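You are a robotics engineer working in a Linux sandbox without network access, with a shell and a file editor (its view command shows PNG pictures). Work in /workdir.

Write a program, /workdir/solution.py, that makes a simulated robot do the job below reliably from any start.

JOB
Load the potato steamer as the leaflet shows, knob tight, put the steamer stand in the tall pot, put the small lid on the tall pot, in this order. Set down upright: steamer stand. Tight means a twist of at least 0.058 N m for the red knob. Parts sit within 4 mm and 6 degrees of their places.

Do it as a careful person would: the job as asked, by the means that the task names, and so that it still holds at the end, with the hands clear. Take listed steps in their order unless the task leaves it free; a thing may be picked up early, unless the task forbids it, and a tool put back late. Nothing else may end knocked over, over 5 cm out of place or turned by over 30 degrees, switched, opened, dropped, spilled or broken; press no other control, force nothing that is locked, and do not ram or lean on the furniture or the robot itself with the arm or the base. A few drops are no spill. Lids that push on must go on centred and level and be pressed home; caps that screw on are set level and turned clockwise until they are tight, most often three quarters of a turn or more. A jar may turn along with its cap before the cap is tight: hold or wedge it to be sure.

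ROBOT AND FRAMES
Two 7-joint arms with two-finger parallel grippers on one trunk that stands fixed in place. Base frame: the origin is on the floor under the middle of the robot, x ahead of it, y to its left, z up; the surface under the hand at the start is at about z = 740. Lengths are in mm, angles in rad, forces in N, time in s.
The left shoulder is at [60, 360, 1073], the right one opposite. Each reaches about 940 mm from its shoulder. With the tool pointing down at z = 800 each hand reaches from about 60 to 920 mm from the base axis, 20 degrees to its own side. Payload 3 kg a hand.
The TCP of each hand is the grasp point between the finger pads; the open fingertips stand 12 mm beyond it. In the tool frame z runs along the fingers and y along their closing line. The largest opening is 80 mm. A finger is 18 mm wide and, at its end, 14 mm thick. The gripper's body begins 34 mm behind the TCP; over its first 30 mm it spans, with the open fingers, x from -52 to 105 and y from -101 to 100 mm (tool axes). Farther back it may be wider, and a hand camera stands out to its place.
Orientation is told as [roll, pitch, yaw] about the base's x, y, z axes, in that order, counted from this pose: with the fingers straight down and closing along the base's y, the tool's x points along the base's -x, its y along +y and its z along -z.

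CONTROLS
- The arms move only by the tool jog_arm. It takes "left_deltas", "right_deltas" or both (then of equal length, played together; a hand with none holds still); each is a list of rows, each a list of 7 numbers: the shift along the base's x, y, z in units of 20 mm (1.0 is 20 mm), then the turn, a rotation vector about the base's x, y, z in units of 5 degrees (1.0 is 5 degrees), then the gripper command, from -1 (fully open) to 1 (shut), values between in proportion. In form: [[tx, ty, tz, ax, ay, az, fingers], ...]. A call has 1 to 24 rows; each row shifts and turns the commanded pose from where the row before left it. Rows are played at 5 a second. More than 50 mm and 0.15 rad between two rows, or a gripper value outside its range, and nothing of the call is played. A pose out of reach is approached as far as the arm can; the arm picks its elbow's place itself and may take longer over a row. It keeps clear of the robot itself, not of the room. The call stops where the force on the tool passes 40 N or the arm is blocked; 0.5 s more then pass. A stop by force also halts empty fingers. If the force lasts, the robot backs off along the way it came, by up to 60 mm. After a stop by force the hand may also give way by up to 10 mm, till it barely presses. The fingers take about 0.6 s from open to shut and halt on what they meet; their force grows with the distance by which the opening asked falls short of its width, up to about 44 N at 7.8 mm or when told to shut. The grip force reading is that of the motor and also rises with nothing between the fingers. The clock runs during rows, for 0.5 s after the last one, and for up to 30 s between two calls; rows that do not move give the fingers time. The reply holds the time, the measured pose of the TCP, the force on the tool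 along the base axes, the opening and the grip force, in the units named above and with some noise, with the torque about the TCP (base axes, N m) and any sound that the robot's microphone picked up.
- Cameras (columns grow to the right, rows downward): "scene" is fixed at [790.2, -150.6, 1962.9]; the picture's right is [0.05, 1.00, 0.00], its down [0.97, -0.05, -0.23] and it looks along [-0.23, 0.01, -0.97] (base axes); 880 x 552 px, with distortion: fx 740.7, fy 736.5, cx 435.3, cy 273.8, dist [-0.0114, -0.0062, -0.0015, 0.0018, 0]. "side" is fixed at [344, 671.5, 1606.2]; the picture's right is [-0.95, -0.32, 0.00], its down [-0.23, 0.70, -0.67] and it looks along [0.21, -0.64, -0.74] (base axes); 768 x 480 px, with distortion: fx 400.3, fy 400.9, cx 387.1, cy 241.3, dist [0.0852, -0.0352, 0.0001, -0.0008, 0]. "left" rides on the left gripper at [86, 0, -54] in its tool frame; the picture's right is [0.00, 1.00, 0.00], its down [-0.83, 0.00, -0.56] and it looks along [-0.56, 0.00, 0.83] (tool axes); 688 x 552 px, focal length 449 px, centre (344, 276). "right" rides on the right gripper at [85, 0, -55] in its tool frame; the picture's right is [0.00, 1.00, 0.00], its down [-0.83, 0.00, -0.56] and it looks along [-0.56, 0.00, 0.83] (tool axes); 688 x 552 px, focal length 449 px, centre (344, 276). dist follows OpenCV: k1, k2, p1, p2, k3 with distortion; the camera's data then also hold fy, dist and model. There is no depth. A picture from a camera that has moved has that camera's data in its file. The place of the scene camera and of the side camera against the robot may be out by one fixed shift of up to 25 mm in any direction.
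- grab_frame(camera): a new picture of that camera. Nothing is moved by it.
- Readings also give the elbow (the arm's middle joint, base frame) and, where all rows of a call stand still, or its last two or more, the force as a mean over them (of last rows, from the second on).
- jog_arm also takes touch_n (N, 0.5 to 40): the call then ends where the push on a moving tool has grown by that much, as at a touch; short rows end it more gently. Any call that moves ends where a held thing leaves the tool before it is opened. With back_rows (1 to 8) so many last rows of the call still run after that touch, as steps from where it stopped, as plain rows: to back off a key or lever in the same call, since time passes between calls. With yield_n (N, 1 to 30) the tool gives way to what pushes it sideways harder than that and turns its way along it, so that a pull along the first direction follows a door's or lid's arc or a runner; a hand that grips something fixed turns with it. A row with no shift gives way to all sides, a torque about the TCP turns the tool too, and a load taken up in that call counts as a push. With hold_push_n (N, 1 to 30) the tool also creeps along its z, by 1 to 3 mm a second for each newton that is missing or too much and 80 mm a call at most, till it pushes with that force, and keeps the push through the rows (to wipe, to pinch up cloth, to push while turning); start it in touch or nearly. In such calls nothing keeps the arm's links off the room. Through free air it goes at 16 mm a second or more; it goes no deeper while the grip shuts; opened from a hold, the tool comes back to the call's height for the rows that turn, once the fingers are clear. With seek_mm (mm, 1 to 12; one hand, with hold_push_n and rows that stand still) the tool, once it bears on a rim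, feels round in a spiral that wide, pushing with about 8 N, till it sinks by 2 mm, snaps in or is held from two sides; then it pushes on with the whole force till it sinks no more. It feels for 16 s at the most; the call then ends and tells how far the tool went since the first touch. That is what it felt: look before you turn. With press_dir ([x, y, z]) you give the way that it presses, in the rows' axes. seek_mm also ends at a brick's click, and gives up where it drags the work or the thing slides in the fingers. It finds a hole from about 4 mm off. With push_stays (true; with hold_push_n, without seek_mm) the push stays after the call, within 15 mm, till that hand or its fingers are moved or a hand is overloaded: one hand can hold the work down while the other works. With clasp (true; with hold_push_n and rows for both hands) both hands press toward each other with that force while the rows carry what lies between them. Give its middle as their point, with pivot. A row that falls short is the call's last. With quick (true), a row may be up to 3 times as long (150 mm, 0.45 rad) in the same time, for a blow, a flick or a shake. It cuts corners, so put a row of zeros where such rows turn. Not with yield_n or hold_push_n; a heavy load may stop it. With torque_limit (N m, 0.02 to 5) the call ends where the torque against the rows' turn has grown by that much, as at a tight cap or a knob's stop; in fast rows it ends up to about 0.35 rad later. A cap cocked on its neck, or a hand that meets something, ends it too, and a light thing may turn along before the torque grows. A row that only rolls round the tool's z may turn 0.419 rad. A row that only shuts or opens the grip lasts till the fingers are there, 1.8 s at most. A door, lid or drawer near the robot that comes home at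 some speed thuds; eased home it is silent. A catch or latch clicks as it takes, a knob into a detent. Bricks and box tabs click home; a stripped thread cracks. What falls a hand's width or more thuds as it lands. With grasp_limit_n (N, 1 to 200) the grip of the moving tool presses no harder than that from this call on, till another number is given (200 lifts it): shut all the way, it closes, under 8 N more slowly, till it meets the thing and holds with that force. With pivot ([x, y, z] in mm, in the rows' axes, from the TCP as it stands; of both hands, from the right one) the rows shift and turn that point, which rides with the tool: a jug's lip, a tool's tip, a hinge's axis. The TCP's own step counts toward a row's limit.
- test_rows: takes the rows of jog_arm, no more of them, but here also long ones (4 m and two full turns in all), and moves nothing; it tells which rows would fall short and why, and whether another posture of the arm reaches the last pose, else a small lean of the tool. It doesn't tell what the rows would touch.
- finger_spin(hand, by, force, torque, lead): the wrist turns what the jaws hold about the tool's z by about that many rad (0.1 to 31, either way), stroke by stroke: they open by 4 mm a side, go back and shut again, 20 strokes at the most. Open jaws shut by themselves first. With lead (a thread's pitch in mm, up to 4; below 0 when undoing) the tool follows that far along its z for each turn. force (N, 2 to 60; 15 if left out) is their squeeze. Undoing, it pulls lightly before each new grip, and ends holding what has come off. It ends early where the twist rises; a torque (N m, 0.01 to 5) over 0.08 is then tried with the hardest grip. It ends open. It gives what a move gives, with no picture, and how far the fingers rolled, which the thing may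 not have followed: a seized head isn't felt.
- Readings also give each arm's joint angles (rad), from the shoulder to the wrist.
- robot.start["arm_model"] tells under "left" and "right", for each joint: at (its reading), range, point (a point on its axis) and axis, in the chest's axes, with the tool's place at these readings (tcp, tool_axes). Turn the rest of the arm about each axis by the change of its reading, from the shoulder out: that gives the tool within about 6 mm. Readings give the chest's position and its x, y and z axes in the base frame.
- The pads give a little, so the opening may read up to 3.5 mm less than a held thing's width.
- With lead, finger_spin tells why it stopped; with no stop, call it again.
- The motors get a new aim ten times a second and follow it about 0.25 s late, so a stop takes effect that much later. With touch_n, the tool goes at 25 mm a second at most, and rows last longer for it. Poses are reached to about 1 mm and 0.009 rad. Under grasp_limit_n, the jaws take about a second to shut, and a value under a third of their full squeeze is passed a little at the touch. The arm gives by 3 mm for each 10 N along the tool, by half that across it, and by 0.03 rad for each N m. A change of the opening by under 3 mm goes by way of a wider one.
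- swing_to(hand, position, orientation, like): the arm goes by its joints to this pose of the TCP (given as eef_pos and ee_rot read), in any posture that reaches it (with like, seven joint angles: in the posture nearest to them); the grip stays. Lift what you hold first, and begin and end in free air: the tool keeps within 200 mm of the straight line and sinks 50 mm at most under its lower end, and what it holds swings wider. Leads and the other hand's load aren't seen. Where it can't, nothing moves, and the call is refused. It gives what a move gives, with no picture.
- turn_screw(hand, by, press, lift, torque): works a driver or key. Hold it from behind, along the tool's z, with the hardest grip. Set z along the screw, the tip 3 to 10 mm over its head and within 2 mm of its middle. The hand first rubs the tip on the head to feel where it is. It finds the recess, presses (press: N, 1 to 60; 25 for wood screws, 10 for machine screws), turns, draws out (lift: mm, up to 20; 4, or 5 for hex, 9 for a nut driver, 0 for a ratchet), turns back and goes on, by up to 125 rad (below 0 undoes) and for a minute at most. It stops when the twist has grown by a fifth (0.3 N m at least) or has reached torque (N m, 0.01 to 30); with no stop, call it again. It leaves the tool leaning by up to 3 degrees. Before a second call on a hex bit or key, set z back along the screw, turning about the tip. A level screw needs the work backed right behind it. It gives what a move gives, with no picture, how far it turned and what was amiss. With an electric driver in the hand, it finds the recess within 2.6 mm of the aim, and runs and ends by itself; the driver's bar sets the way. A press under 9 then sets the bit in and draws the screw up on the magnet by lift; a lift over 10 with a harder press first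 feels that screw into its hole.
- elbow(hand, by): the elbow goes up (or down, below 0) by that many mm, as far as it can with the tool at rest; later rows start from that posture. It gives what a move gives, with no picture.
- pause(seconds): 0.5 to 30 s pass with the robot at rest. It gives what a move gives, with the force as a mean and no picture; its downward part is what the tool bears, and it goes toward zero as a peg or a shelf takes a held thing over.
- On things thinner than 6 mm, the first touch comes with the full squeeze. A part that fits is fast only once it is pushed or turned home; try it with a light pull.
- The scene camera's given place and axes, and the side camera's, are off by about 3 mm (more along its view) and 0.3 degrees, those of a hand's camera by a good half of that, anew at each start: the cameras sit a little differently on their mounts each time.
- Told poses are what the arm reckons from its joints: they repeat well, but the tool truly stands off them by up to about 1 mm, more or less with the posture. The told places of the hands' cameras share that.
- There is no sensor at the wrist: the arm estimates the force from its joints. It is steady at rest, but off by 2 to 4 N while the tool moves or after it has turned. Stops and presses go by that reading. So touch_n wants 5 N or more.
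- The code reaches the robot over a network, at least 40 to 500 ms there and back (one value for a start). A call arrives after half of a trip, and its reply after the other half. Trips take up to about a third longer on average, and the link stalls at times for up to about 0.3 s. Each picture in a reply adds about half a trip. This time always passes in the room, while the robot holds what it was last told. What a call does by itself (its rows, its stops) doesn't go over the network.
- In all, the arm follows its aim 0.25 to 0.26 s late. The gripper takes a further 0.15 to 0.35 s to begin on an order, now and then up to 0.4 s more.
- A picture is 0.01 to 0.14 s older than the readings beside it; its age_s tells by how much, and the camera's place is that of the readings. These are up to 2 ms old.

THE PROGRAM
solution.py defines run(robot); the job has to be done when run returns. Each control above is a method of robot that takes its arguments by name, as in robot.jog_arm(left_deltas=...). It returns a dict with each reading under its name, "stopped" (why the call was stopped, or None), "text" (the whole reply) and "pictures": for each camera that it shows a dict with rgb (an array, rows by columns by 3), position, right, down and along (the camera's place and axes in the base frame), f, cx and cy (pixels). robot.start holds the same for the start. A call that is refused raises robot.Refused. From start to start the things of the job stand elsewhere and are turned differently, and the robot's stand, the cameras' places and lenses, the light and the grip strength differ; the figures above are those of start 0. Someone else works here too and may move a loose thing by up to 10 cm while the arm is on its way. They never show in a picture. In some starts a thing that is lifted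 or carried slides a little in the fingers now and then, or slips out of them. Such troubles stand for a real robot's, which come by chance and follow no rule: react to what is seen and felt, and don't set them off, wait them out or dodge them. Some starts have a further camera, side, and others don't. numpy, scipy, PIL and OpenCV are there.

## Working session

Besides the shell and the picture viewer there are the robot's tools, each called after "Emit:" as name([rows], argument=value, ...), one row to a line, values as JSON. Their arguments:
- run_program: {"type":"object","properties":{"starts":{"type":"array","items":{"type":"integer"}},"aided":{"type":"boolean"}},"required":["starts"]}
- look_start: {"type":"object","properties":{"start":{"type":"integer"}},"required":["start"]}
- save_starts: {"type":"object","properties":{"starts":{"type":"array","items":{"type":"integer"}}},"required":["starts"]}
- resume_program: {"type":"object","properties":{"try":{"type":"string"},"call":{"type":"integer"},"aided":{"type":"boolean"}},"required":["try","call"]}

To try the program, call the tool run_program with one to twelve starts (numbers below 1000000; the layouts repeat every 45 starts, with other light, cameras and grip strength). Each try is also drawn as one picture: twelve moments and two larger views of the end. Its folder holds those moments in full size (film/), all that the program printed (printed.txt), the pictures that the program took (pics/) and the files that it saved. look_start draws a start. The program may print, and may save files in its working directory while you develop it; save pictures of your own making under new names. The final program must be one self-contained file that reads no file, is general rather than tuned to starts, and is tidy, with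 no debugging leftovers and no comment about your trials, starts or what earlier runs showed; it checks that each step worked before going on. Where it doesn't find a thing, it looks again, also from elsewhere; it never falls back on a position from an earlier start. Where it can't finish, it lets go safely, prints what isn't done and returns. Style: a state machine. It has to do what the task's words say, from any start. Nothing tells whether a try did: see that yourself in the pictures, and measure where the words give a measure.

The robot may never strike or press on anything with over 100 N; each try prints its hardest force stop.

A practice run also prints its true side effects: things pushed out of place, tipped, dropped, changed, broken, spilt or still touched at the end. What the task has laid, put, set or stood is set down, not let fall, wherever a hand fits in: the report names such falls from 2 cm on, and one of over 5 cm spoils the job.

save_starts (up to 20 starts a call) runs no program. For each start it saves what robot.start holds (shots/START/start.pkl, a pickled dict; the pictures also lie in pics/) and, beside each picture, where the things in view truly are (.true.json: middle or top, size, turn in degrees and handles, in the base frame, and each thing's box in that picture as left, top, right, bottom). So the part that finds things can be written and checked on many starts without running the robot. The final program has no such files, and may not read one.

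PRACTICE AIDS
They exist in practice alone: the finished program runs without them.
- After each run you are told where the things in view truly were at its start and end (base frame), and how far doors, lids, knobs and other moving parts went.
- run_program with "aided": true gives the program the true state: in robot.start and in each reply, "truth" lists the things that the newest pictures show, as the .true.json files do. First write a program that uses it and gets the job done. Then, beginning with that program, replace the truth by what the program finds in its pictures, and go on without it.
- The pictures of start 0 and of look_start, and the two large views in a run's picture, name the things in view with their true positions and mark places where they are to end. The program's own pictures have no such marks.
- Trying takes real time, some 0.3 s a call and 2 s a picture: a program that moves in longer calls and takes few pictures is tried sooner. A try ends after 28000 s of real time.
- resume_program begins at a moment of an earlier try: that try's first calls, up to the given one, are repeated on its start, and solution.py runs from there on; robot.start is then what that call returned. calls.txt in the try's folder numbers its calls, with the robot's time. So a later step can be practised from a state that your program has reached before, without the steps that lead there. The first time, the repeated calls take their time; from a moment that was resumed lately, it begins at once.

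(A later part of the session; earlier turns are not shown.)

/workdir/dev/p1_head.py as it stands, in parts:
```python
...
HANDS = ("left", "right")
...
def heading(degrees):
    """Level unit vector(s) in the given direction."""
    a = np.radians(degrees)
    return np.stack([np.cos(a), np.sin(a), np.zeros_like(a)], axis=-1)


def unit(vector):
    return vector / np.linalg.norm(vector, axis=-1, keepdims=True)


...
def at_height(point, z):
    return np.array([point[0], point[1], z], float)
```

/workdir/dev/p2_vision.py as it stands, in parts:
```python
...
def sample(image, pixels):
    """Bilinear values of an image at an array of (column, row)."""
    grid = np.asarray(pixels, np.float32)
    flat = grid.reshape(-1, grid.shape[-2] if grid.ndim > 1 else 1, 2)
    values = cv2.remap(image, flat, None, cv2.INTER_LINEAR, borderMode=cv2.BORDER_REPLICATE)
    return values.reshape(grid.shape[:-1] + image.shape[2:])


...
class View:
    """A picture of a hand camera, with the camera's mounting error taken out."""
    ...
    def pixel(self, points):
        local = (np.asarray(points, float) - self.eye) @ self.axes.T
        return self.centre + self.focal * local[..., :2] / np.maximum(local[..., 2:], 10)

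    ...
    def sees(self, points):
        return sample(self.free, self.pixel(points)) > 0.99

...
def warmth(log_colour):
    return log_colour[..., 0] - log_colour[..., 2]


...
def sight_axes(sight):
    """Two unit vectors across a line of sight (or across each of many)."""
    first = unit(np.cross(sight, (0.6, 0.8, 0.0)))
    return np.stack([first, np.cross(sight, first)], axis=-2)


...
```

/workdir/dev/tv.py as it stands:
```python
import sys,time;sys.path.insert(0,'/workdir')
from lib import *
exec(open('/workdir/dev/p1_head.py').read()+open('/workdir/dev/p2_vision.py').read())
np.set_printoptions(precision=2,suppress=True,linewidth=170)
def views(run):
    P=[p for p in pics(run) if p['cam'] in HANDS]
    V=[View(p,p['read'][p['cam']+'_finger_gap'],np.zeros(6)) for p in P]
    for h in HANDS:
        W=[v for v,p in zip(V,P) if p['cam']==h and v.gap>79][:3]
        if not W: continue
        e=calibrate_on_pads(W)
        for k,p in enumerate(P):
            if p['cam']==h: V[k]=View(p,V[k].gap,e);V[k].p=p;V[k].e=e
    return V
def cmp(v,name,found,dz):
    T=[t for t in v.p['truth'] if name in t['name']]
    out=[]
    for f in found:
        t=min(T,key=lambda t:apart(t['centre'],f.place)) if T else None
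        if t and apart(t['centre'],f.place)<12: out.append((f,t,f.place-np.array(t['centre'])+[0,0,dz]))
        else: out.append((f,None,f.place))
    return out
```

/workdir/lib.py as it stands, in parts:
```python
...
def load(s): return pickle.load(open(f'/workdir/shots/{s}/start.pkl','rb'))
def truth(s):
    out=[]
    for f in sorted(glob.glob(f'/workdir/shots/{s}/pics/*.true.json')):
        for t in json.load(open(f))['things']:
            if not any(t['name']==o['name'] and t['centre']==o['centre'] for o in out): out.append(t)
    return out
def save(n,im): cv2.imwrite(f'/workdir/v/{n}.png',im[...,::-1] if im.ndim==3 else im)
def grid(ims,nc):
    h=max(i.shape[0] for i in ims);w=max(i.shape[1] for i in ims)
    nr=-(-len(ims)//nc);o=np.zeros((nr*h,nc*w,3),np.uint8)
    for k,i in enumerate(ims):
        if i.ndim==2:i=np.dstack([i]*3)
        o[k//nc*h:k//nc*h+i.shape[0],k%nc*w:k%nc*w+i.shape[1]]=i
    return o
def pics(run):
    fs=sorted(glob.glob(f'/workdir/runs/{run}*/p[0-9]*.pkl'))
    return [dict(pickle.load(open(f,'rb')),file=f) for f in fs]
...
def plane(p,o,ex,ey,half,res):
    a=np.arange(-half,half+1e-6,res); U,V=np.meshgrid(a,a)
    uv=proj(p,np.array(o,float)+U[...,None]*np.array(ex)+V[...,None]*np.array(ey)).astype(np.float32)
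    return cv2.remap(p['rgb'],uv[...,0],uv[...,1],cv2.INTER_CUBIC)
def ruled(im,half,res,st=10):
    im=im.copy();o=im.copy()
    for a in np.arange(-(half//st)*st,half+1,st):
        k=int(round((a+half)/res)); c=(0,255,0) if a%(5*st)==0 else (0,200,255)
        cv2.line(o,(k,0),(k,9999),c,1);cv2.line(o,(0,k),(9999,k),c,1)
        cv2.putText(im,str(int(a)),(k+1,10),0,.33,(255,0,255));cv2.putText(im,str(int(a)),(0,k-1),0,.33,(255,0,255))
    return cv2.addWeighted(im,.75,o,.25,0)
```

View /workdir/v/a.png

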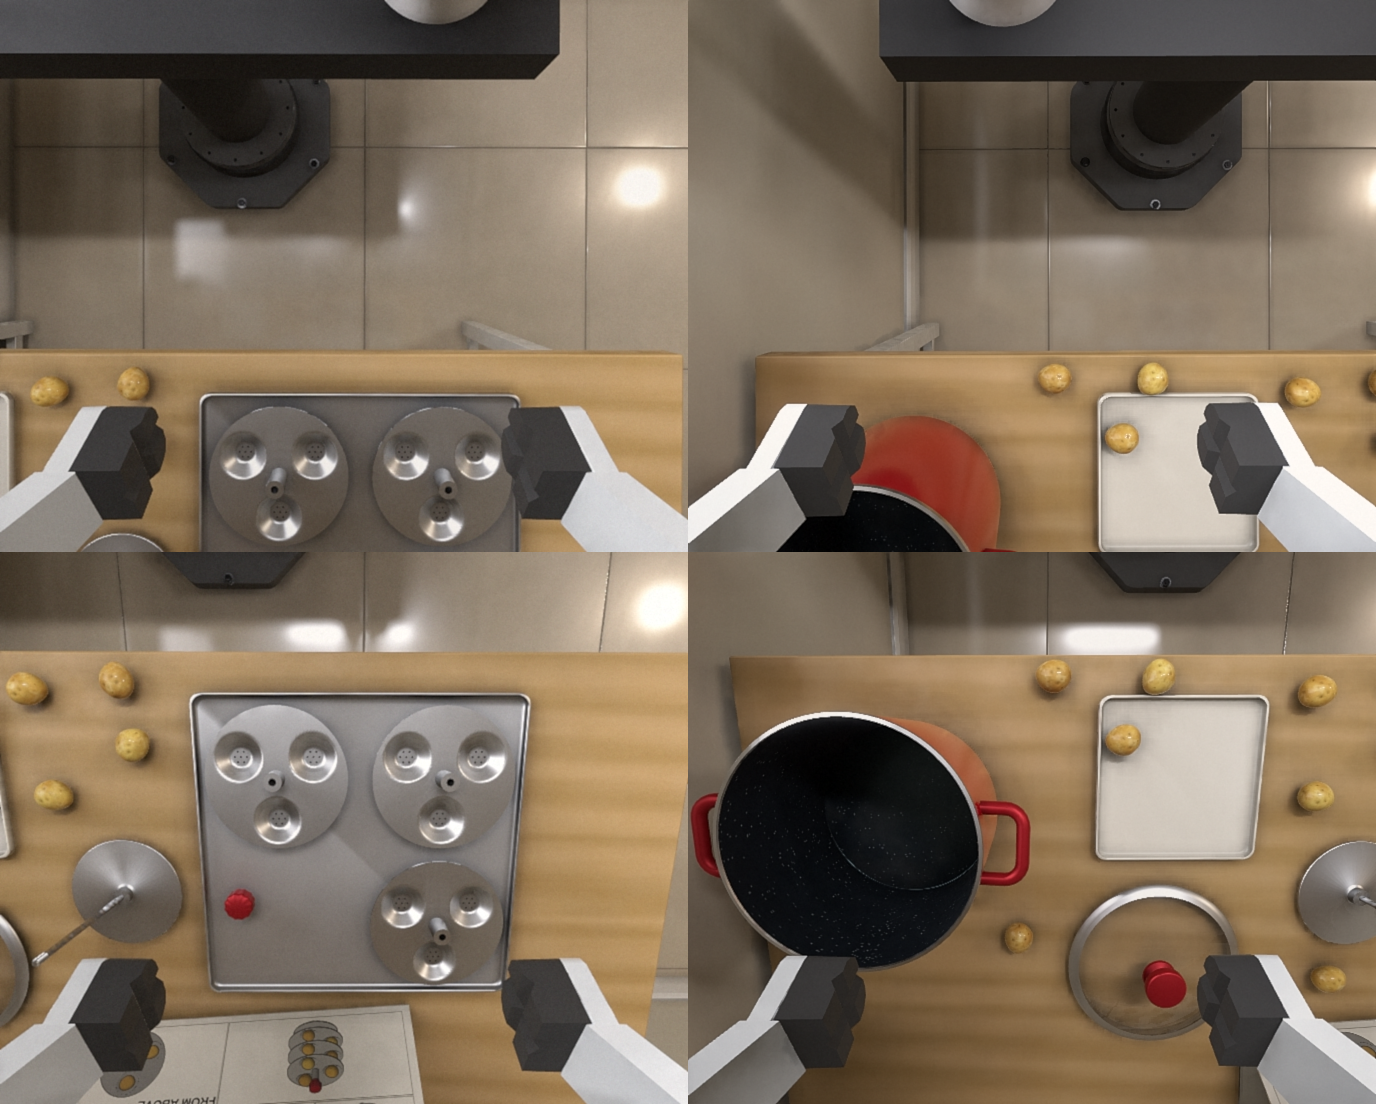

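```bash
cd /workdir && cat > /tmp/a.py <<'E'
import sys;sys.path.insert(0,'/workdir')
from lib import *
L=lambda f:pickle.load(open('runs/'+f+'.pkl','rb'))['rgb']
ims=[L(f) for f in ['004_start1/p008_held1','004_start1/p011_tip','004_start1/p018_after','005_start1/p001_pot_held','005_start1/p012_knob_tip','005_start1/p015_set','003_start0/p006_leaf','003_start0/p009_lid','003_start0/p010_pot']]
save('a',cv2.resize(grid(ims,3),None,fx=.8,fy=.8,interpolation=cv2.INTER_AREA))
E
python3 /tmp/a.py
```

```text
(no output)
```

View /workdir/v/a.png

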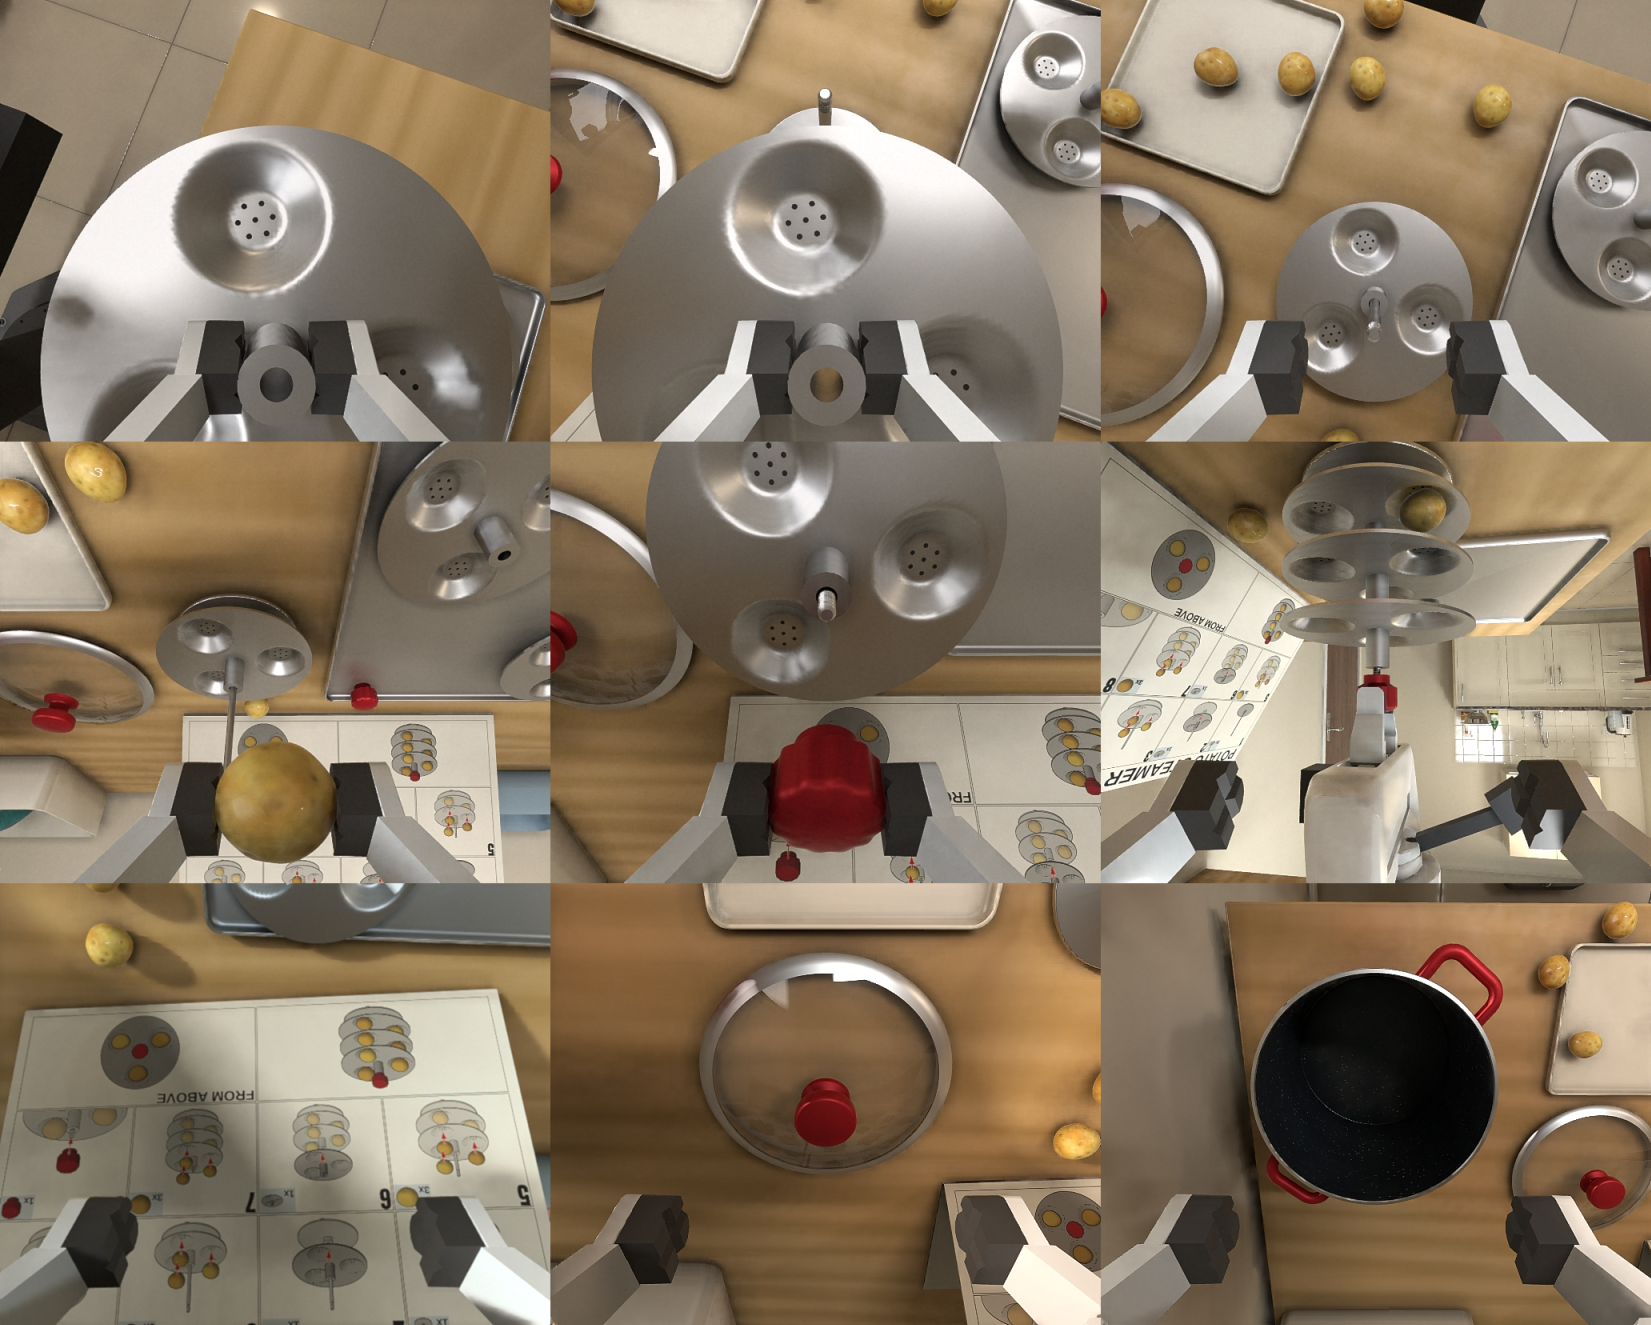

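```bash
cd /workdir && cat > /tmp/a.py <<'E'
import sys;sys.path.insert(0,'/workdir')
from lib import *
ims=[]
for s in range(30):
    d=load(s);T=truth(s);p=d['pictures']['scene']
    st=[t for t in T if 'stand' in t['name']][0]['centre']
    im=plane(p,[st[0]+60,-20,740],[0,1,0],[1,0,0],640,4)[85:245].copy()
    small=max([t['centre'][0]+17 for t in T if 'scrub' in t['name'] or 'knob' in t['name']])
    pl=max([t['centre'][0]+72 for t in T if 'plate' in t['name']])
    S=np.array(st)
    print(s,st[:2],round(small-st[0]),round(pl-st[0]),round(min(np.hypot(S[0]-60,S[1]-360),np.hypot(S[0]-60,S[1]+360))),d['chest position'],end=' | ' if s%2==0 else '\n')
    cv2.putText(im,str(s),(2,14),0,.5,(255,0,255));ims.append(im)
save('a',grid(ims,5))
save('b',load(0)['pictures']['side']['rgb'])
E
python3 /tmp/a.py
```

```text
0 [603.0, 8.0] 171 150 647 [0.1, 0.1, 1072.9] | 1 [591.0, 64.0] 137 101 608 [0.1, -0.2, 1072.9]
2 [448.0, 65.0] 156 144 487 [-0.0, -0.3, 1073.2] | 3 [701.0, -54.0] 142 129 710 [-0.1, -0.1, 1072.9]
4 [653.0, 48.0] -70 24 670 [0.1, -0.1, 1073.0] | 5 [695.0, 60.0] 178 138 702 [0.0, 0.1, 1073.2]
6 [555.0, 51.0] 127 137 584 [0.0, 0.0, 1072.9] | 7 [736.0, 26.0] 116 106 754 [-0.1, 0.1, 1073.0]
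8 [645.0, 60.0] 169 147 657 [-0.1, -0.1, 1073.0] | 9 [448.0, 43.0] 172 151 501 [0.1, 0.1, 1073.0]
10 [496.0, 46.0] 305 281 537 [-0.1, 0.0, 1072.9] | 11 [589.0, 89.0] 226 185 594 [-0.1, 0.0, 1073.1]
12 [553.0, 61.0] 118 134 577 [0.0, -0.0, 1073.0] | 13 [544.0, 65.0] 177 141 567 [-0.0, -0.1, 1073.2]
14 [565.0, 87.0] 135 142 574 [0.1, 0.0, 1073.1] | 15 [646.0, 47.0] 146 138 664 [-0.0, -0.0, 1073.0]
16 [587.0, -2.0] 157 148 637 [-0.1, -0.0, 1073.1] | 17 [575.0, 0.0] 173 169 628 [0.1, 0.1, 1072.9]
18 [545.0, 10.0] 161 165 598 [0.2, -0.1, 1072.9] | 19 [671.0, 7.0] 26 139 706 [0.1, -0.0, 1073.1]
20 [671.0, 52.0] 125 141 684 [-0.1, 0.1, 1072.9] | 21 [553.0, 62.0] 157 146 576 [-0.1, -0.0, 1073.1]
22 [658.0, 24.0] 144 147 686 [0.0, 0.0, 1073.1] | 23 [678.0, 64.0] -84 81 685 [0.1, -0.0, 1072.9]
24 [495.0, 24.0] 179 127 550 [-0.1, 0.0, 1072.8] | 25 [695.0, 60.0] 141 153 702 [0.1, 0.1, 1073.0]
26 [645.0, 60.0] 171 134 657 [-0.1, 0.0, 1073.2] | 27 [760.0, 66.0] -52 83 759 [-0.0, -0.0, 1073.1]
28 [546.0, 65.0] 173 146 569 [0.1, 0.1, 1073.0] | 29 [689.0, -19.0] 168 145 715 [-0.2, -0.0, 1073.1]
```

View /workdir/v/a.png

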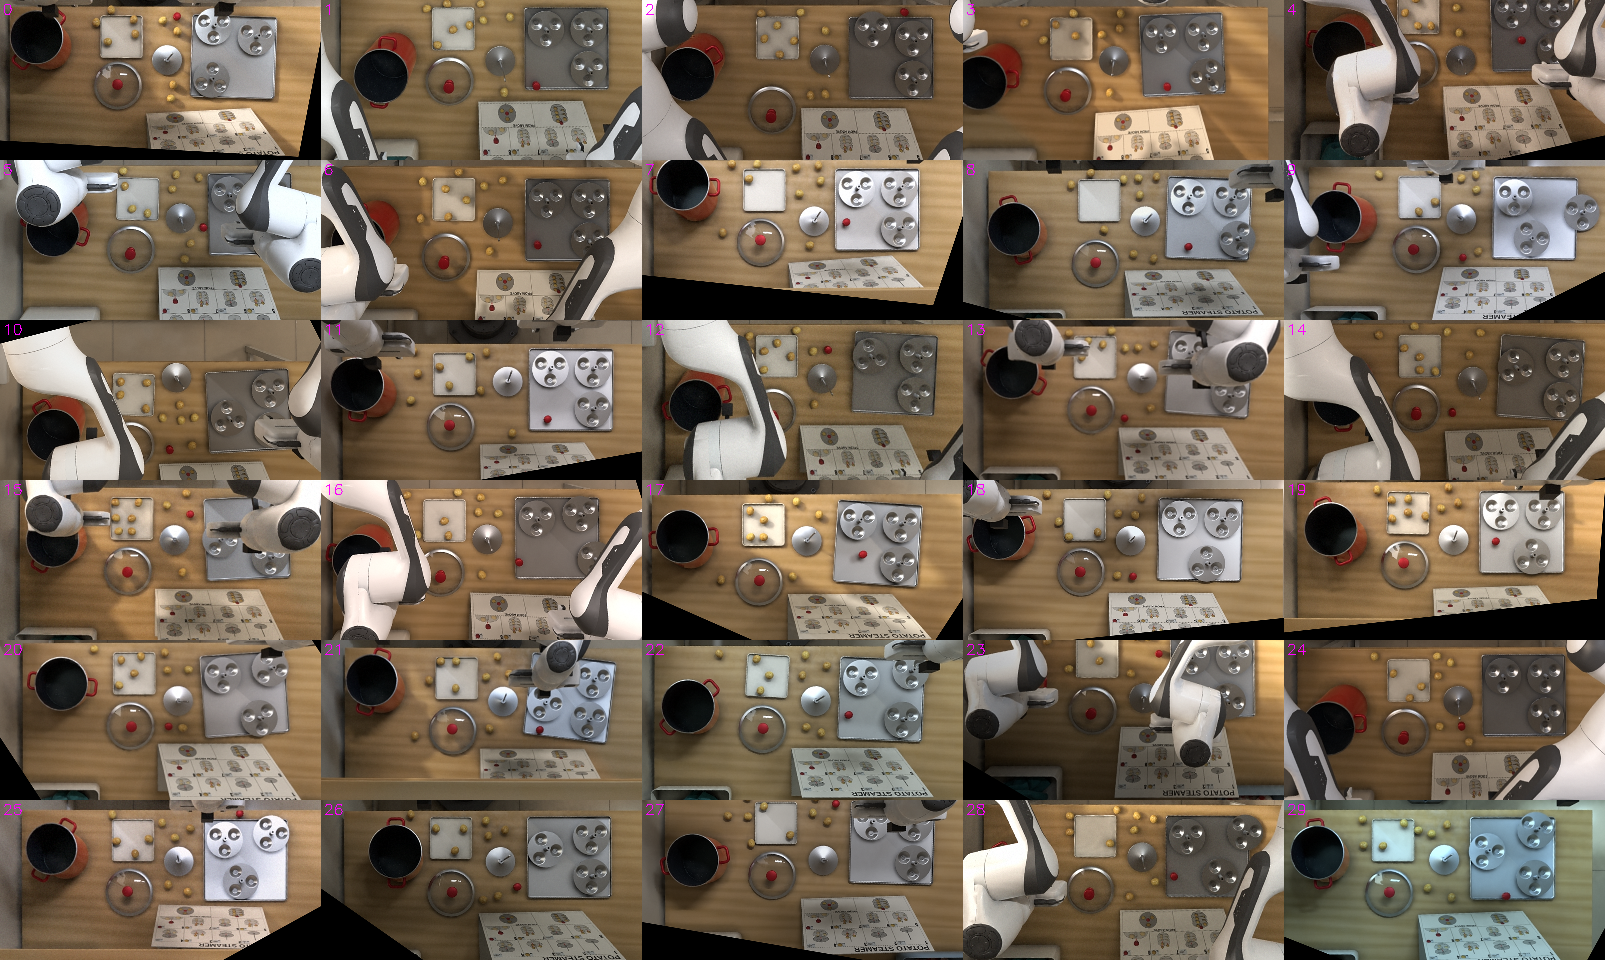

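View /workdir/v/b.png

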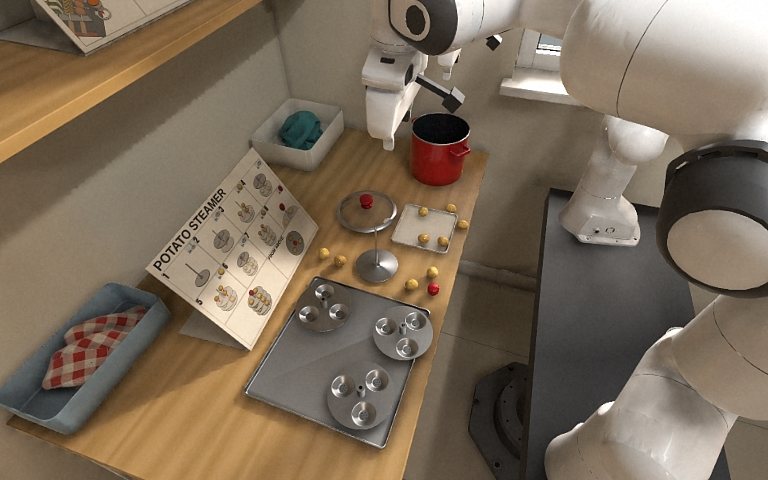

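```bash
cd /workdir && sed -i "s#fs=sorted(glob.glob(f'/workdir/runs/{run}\*/p\[0-9\]\*.pkl'))#fs=sorted(glob.glob(f'/workdir/runs/{run}'+('' if '_' in run else '*')+'/p[0-9]*.pkl'))#" lib.py && cat > /tmp/a.py <<'E'
exec(open('/workdir/dev/tv.py').read())
d=load(0);p=d['pictures']['side']
def ray(p,u,v):
    K=np.array([[p['f'],0,p['cx']],[0,p['fy'],p['cy']],[0,0,1]])
    x,y=cv2.undistortPoints(np.array([[[u,v]]],float),K,np.array(p['dist']))[0,0]
    return unit(np.array(p['along'])+x*np.array(p['right'])+y*np.array(p['down']))
o=np.array(p['position'])
def lev(u,v,z=740): r=ray(p,u,v);return o+r*(z-o[2])/r[2]
A,B=lev(320,228),lev(249,348);e=unit(B-A);print(A,B)
for P,uv in ((A,(252,150)),(B,(146,270))):
    r=ray(p,*uv);X=o+r*((P-o)@e)/(r@e);print(X,X-P)
print('table corner',lev(489,153),'back',lev(8,420),lev(293,98))
wy=lev(489,153)[1]-5
for uv in((502,92),(505,80),(590,100)):
    r=ray(p,*uv);print('sill',o+r*(wy-o[1])/r[1],o+r*(wy+60-o[1])/r[1])
# lid close-up
V=views('003');ims=[]
for v in V:
    if 'lid' in v.p['file']:
        t=[t for t in v.p['truth'] if 'lid' in t['name']][0];print(t)
        ims.append(cv2.resize(v.p['rgb'][70:380,170:520],None,fx=2.4,fy=2.4,interpolation=cv2.INTER_CUBIC))
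    if 'p010' in v.p['file']:print([t for t in v.p['truth'] if 'tall' in t['name']][0])
v=pics('005')[1];ims.append(cv2.resize(v['rgb'][210:400,0:210],None,fx=4,fy=4,interpolation=cv2.INTER_CUBIC))
save('a',grid(ims,2))
E
python3 /tmp/a.py
```

```text
[801.6  -63.64 740.  ] [791.87 343.28 740.  ]
[959.08 -59.88 983.36] [157.48   3.77 243.36]
[948.4  347.02 974.7 ] [156.53   3.74 234.7 ]
table corner [ 379.42 -602.16  740.  ] back [1161.59  623.69  740.  ] [1231.39 -729.12  740.  ]
sill [ 383.26 -607.16  966.21] [ 381.41 -547.16  996.24]
sill [ 382.63 -607.16 1005.  ] [ 380.81 -547.16 1033.21]
sill [ 126.61 -607.16  978.81] [ 136.81 -547.16 1008.25]
{'name': 'small lid', 'centre': [705.0, -190.0, 771.0], 'size': [189.0, 189.0, 63.0], 'yaw': 1.0, 'tilt': 0, 'foot_top_z': [740.0, 803.0], 'handles': [[705.0, -190.0, 795.0]]}
{'name': 'tall pot', 'centre': [549.0, -470.0, 824.0], 'size': [188.0, 262.0, 168.0], 'yaw': -129.0, 'tilt': 0, 'foot_top_z': [740.0, 908.0]}
```

View /workdir/v/a.png

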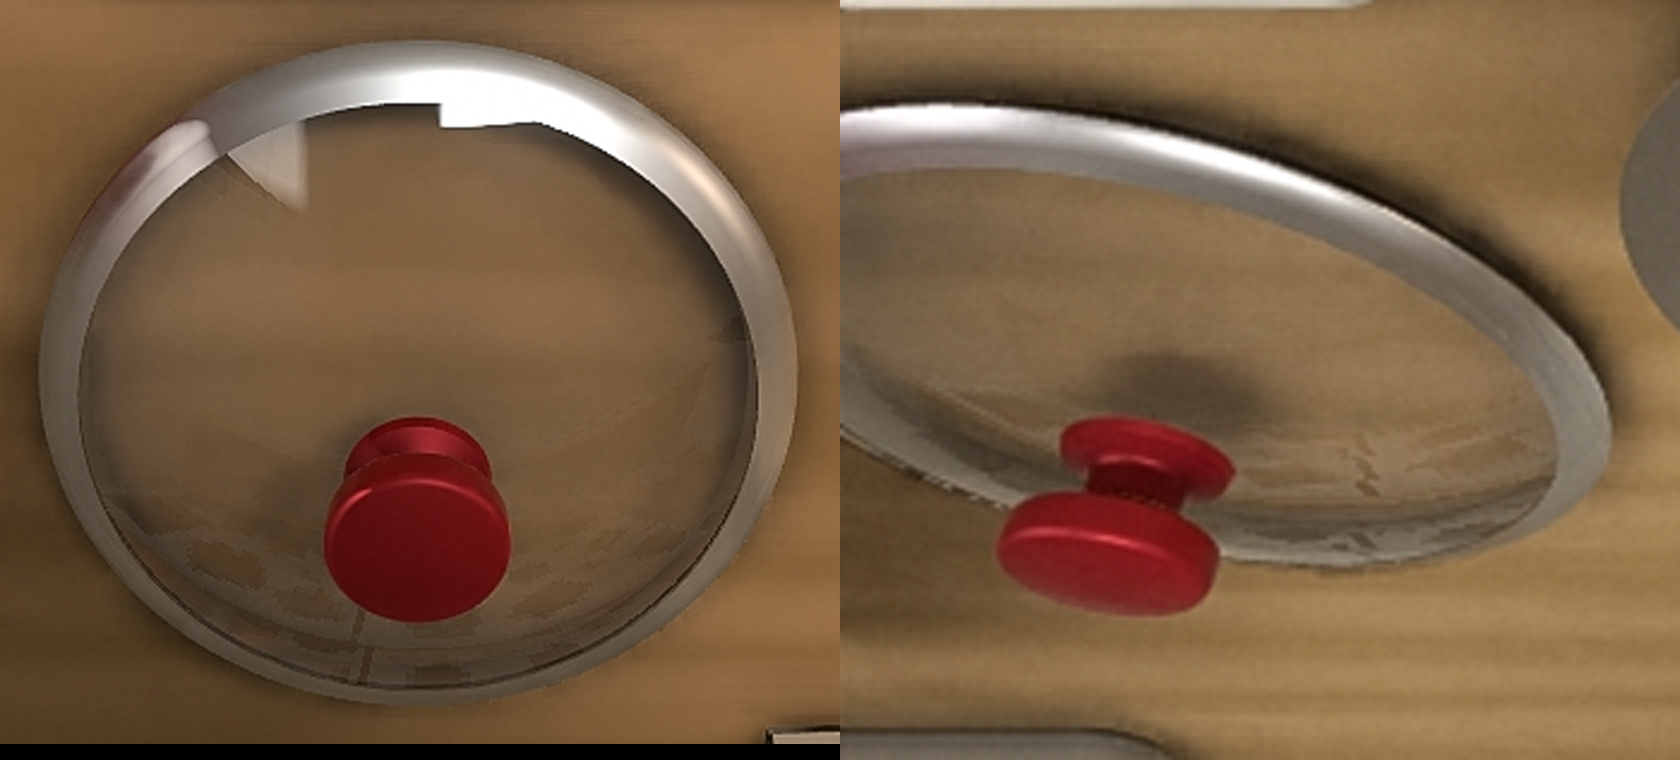

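```bash
cd /workdir && cat > /tmp/a.py <<'E'
exec(open('/workdir/dev/tv.py').read())
V=views('003');ims=[]
def hough(v,c,zs,rs):
    H=heading(np.arange(0,360,3.));S=np.zeros((len(zs),len(rs)))
    for i,z in enumerate(zs):
        for j,r in enumerate(rs):
            a,b=(sample(v.log,v.pixel(at_height(c,z)+(r+d)*H)) for d in(-.5,.5))
            S[i,j]=np.tanh(4*np.linalg.norm(a-b,axis=1)).mean()
    top=(S==ndimage.maximum_filter(S,5))
    print(sorted([(round(S[i,j],2),zs[i]-740,rs[j]) for i,j in zip(*np.nonzero(top))])[::-1][:4])
for v in V:
    if 'lid' in v.p['file']:
        hough(v,[705,-190],np.arange(738,775,.5),np.arange(78,98,.25));hough(v,[705,-190],np.arange(785,810,.5),np.arange(17,23,.25))
    if 'p010' in v.p['file']:
        hough(v,[549,-470],np.arange(900,915,.5),np.arange(86,98,.25))
        for z in (860,875,890): ims.append(ruled(plane(v.p,[549,-470,z],[0,1,0],[1,0,0],150,.6),150,.6,25))
save('a',grid(ims,3))
E
python3 /tmp/a.py
```

```text
[(np.float64(0.65), np.float64(13.5), np.float64(84.5)), (np.float64(0.53), np.float64(10.0), np.float64(94.5)), (np.float64(0.53), np.float64(1.5), np.float64(94.75)), (np.float64(0.52), np.float64(3.0), np.float64(95.5))]
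[(np.float64(0.74), np.float64(58.5), np.float64(19.5)), (np.float64(0.6), np.float64(54.5), np.float64(22.75)), (np.float64(0.45), np.float64(64.5), np.float64(22.0)), (np.float64(0.45), np.float64(47.0), np.float64(19.25))]
[(np.float64(0.99), np.float64(163.5), np.float64(92.0)), (np.float64(0.87), np.float64(171.5), np.float64(91.0)), (np.float64(0.83), np.float64(173.5), np.float64(89.75)), (np.float64(0.82), np.float64(160.0), np.float64(95.25))]
```

View /workdir/v/a.png

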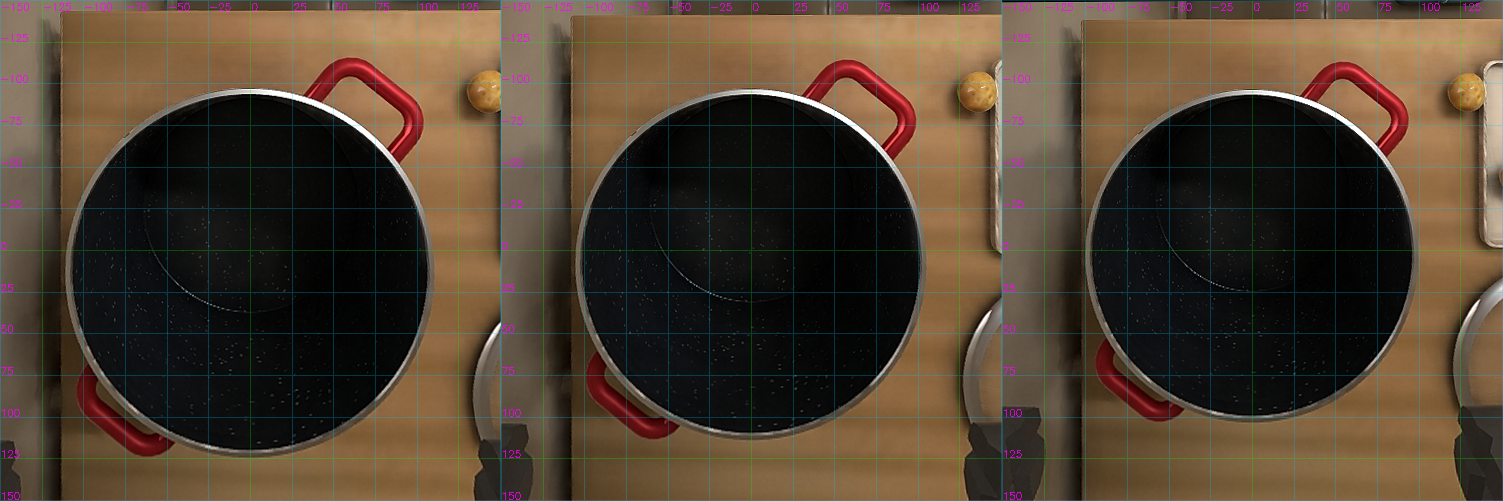

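```bash
cd /workdir && cat > /tmp/a.py <<'E'
exec(open('/workdir/dev/tv.py').read())
from scipy.optimize import minimize
V=views('003')+views('004')+sum([views(f'011_start{k}') for k in (2,3,7,9,20,22)],[])
H=heading(np.arange(0,360,3.))
def fit(v,c,z,r,kind):
    def f(x):
        P=[at_height(c,z)+[x[0],x[1],0]+(x[2]+d)*H for d in(-.7,.7)];ok=v.sees(P[0])
        a,b=(sample(v.log,v.pixel(p)) for p in P)
        d={'out':np.linalg.norm(a-b,axis=1),'dark':(b-a).mean(1),'wo':warmth(b)-warmth(a),'wi':warmth(a)-warmth(b)}[kind]
        if kind=='dark': d=(np.exp(b)-np.exp(a)).mean(1)/150
        return -(np.tanh(4*d)*ok).mean()
    x0=min(([a,b,r+k] for a in range(-4,5) for b in range(-4,5) for k in(-1,0,1)),key=f)
    m=minimize(f,x0,method='Nelder-Mead',options=dict(initial_simplex=np.array(x0)+np.vstack([np.zeros(3),np.eye(3)*.5]),xatol=.02));return m.x,-m.fun
for name,z,r,kind in [('tall',904,91.5,'dark'),('tall',907,95,'wo'),('lid',753.5,84.5,'wi'),('lid',746,95,'wo')]:
    A=[];B=[];R=[]
    for v in V:
        T=[t for t in v.p['truth'] if name in t['name']]
        if not T:continue
        c=T[0]['centre']
        if v.sees(at_height(c,z)+r*H).mean()<.75:continue
        x,s=fit(v,c,z,r,kind);g=(np.array(c)-v.eye)[:2]/(v.eye[2]-z)
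        A+=list(g);B+=list(x[:2]);R.append((v.eye[2]-z,x[2]))
    A=np.array(A);B=np.array(B);dz=A@B/(A@A);R=np.array(R)
    print(name,kind,'z',z+dz-740,'res',np.std(B-A*dz),'r',R[:,1]*(1-dz/R[:,0]),R[:,0].round())
E
python3 /tmp/a.py
```

```text
tall dark z 167.75569102159807 res 0.7431391348331094 r [90.93 90.97 90.98 91.08 91.07 90.83] [264. 321. 310. 318. 308. 307.]
tall wo z 168.72125163934254 res 0.6191148821605417 r [93.71 94.26 94.23 94.08 94.19 93.87] [261. 318. 307. 315. 305. 304.]
lid wi z 11.836148400078741 res 3.1318733627746855 r [87.29 77.27 86.   85.3  85.27 85.42 85.51 85.36 85.29] [131. 215. 235. 461. 466. 461. 459. 458. 457.]
lid wo z 4.539529467868078 res 1.427330751389824 r [97.26 97.32 98.12 97.62 97.31 97.44 97.34 97.41 97.5 ] [138. 223. 242. 468. 473. 468. 466. 466. 465.]
```

```bash
cd /workdir && cat > /tmp/a.py <<'E'
exec(open('/workdir/dev/tv.py').read())
rows=[]
for s in range(30):
    d=load(s);T=truth(s);o=f'{s}:'
    for h in HANDS:
        v=View(d['pictures'][h],80,np.zeros(6));w=warmth(v.log)
        W={754:[],758:[]}
        for t in T:
            if ('scrub' in t['name'] or 'knob' in t['name']) and v.sees(np.array(t['centre'])+30*heading(np.arange(0,360,30))).all():
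                c=np.array(t['centre']);pts=c+np.multiply.outer([20,23],heading(np.arange(0,360,10))[:,:2]@sight_axes(unit(c-v.eye))).reshape(-1,3)
                W[754 if c[2]<756 else 758].append(np.median(sample(w,v.pixel(pts))))
        th=cv2.threshold((np.clip(w,-.2,1.2)*150+30).astype(np.uint8),0,1,cv2.THRESH_OTSU)[0]/150-.2
        o+=f' {h[0]} otsu {th:.2f} wood {min(W[754],default=9):.2f} tray {max(W[758],default=-9):.2f} x{d[h+"_eef_pos"][0]:.0f}'
    print(o)
E
python3 /tmp/a.py; tail -n 32 runs/010_start1/printed.txt | cut -c1-150
```

```text
0: l otsu 0.32 wood 0.63 tray 0.12 x532 r otsu 0.43 wood 0.75 tray 0.26 x517
1: l otsu 0.37 wood 0.63 tray 0.10 x640 r otsu 0.33 wood 9.00 tray -9.00 x611
2: l otsu 0.43 wood 0.64 tray -9.00 x597 r otsu 0.45 wood 9.00 tray -9.00 x590
3: l otsu 0.48 wood 0.69 tray 0.30 x334 r otsu 0.41 wood 0.58 tray 0.22 x480
4: l otsu 0.44 wood 0.69 tray 0.08 x524 r otsu 0.47 wood 9.00 tray -9.00 x576
5: l otsu 0.29 wood 0.50 tray 0.07 x594 r otsu 0.31 wood 0.43 tray 0.03 x455
6: l otsu 0.42 wood 0.70 tray 0.05 x603 r otsu 0.43 wood 0.65 tray 0.22 x489
7: l otsu 0.34 wood 0.51 tray 0.13 x652 r otsu 0.35 wood 0.55 tray 0.10 x598
8: l otsu 0.21 wood 0.44 tray -0.06 x639 r otsu 0.26 wood 0.45 tray -9.00 x567
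9: l otsu 0.17 wood 0.34 tray -0.07 x333 r otsu 0.31 wood 9.00 tray -9.00 x594
10: l otsu 0.43 wood 0.65 tray 0.20 x475 r otsu 0.22 wood 0.40 tray -0.05 x588
11: l otsu 0.36 wood 0.59 tray 0.15 x563 r otsu 0.35 wood 0.58 tray 0.11 x615
12: l otsu 0.33 wood 0.56 tray -9.00 x660 r otsu 0.39 wood 0.59 tray 0.12 x514
13: l otsu 0.29 wood 0.53 tray -9.00 x524 r otsu 0.34 wood 0.57 tray 0.09 x476
14: l otsu 0.42 wood 0.66 tray -9.00 x624 r otsu 0.39 wood 0.62 tray 0.13 x539
15: l otsu 0.29 wood 0.58 tray 0.12 x612 r otsu 0.39 wood 0.67 tray 0.17 x585
16: l otsu 0.36 wood 0.61 tray 0.16 x658 r otsu 0.29 wood 0.48 tray 0.04 x587
17: l otsu 0.40 wood 0.67 tray 0.21 x472 r otsu 0.45 wood 0.71 tray 0.24 x451
18: l otsu 0.39 wood 0.56 tray 0.48 x334 r otsu 0.39 wood 0.61 tray 0.18 x504
19: l otsu 0.40 wood 9.00 tray 0.11 x640 r otsu 0.50 wood 0.73 tray 0.31 x467
20: l otsu 0.27 wood 0.48 tray 0.07 x506 r otsu 0.37 wood 0.55 tray 0.13 x458
21: l otsu 0.37 wood 0.65 tray 0.04 x571 r otsu 0.39 wood 0.57 tray 0.16 x445
22: l otsu 0.33 wood 0.57 tray 0.12 x595 r otsu 0.35 wood 0.55 tray 0.10 x478
23: l otsu 0.39 wood 9.00 tray -9.00 x616 r otsu 0.36 wood 0.63 tray 0.18 x534
24: l otsu 0.42 wood 0.66 tray -9.00 x576 r otsu 0.36 wood 0.60 tray -9.00 x516
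25: l otsu 0.37 wood 0.59 tray 0.17 x616 r otsu 0.34 wood 0.54 tray 0.23 x546
26: l otsu 0.30 wood 0.51 tray 0.09 x509 r otsu 0.36 wood 0.56 tray 0.16 x544
27: l otsu 0.31 wood 9.00 tray 0.08 x639 r otsu 0.43 wood 0.59 tray 0.16 x434
28: l otsu 0.39 wood 0.60 tray -9.00 x649 r otsu 0.39 wood 0.61 tray 0.18 x480
29: l otsu 0.38 wood 0.59 tray 0.22 x572 r otsu 0.36 wood 0.59 tray 0.19 x546
0 909.6 117 [-2.2, 2.8, 5.3] 0.09 45.3 [(6.0, 740.0), (140.0, 889.0)]
shut 910.2 100 [1.7, -0.5, -3.3] -0.43 29.2 [(6.0, 740.0), (140.0, 889.0)]
turned 910.0 -170 [-1.5, 4.0, 5.6] 0.02 29.2 [(1.0, 741.0), (-130.0, 889.0)]
open 909.8 -170 [-3.1, 3.6, 5.1] 0.02 45.3 [(1.0, 740.0), (-130.0, 888.0)]
shut 908.7 100 [0.8, -0.2, -7.5] -0.54 29.2 [(1.0, 740.0), (-130.0, 888.0)]
turned 908.2 -170 [-3.8, 5.4, 5.3] -0.03 29.2 [(-14.0, 740.0), (-40.0, 888.0)]
open 908.3 -170 [-2.5, 4.5, 5.5] 0.01 45.3 [(-14.0, 740.0), (-40.0, 887.0)]
shut 908.8 100 [3.7, 0.7, -4.2] -0.52 29.2 [(-14.0, 740.0), (-41.0, 887.0)]
turned 907.9 -170 [-2.9, 3.6, 7.1] 0.14 29.2 [(-15.0, 740.0), (49.0, 887.0)]
open 908.0 -170 [-3.6, 4.2, 5.8] 0.22 45.1 [(-15.0, 740.0), (49.0, 886.0)]
shut 906.7 100 [2.8, 0.6, -4.4] -0.54 29.2 [(-15.0, 740.0), (47.0, 887.0)]
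push 906.8 100 [-0.3, 0.8, 1.3] -0.47 29.2 [(-15.0, 740.0), (47.0, 887.0)]
0 906.7 85 [0.7, 2.5, 0.0] -0.34 29.2 [(-15.0, 740.0), (32.0, 887.0)]
1 906.6 70 [-0.3, 1.4, 1.5] -0.5 29.2 [(-15.0, 740.0), (17.0, 887.0)]
2 906.4 55 [-1.1, 1.7, 1.6] -0.35 29.2 [(-15.0, 740.0), (2.0, 886.0)]
3 906.2 40 [-0.4, 0.4, 3.3] -0.25 29.2 [(-16.0, 740.0), (-13.0, 886.0)]
4 906.2 25 [0.1, 2.9, 4.4] -0.25 29.2 [(-16.0, 740.0), (-29.0, 886.0)]
5 906.1 10 [1.1, 1.7, 1.4] -0.42 29.2 [(-16.0, 740.0), (-44.0, 886.0)]
6 906.0 -5 [-0.9, -0.6, 4.9] -0.19 29.2 [(-16.0, 740.0), (-59.0, 886.0)]
7 906.0 -20 [0.4, 0.8, 5.0] -0.03 29.2 [(-16.0, 740.0), (-73.0, 886.0)]
8 905.9 -35 [-1.9, 0.4, 5.9] -0.02 29.2 [(-16.0, 740.0), (-88.0, 886.0)]
9 906.0 -50 [-1.7, 1.7, 6.0] -0.14 29.2 [(-15.0, 740.0), (-104.0, 886.0)]
10 905.9 -65 [0.0, 3.7, 5.6] -0.22 29.2 [(-15.0, 740.0), (-119.0, 886.0)]
11 905.8 -80 [-0.2, 4.0, 7.8] 0.0 29.2 [(-15.0, 740.0), (-133.0, 886.0)]
12 905.6 -95 [-4.2, 1.9, 7.7] 0.08 29.2 [(-15.0, 740.0), (-149.0, 886.0)]
13 905.5 -110 [-2.8, 4.1, 9.5] 0.1 29.2 [(-17.0, 740.0), (-164.0, 886.0)]
14 905.6 -125 [-2.7, 2.8, 10.8] 0.11 29.2 [(-17.0, 740.0), (-178.0, 886.0)]
15 905.6 -140 [-1.4, 4.4, 10.6] 0.19 29.2 [(-28.0, 740.0), (166.0, 886.0)]
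16 905.6 -155 [-2.9, 1.5, 11.2] 0.25 29.2 [(-42.0, 740.0), (151.0, 886.0)]
17 905.5 -170 [-3.0, 4.2, 11.5] 0.07 29.2 [(-54.0, 740.0), (137.0, 886.0)]
open 905.6 -170 [-2.2, 4.3, 6.9] -0.06 45.1 [(-54.0, 740.0), (137.0, 886.0)]
```

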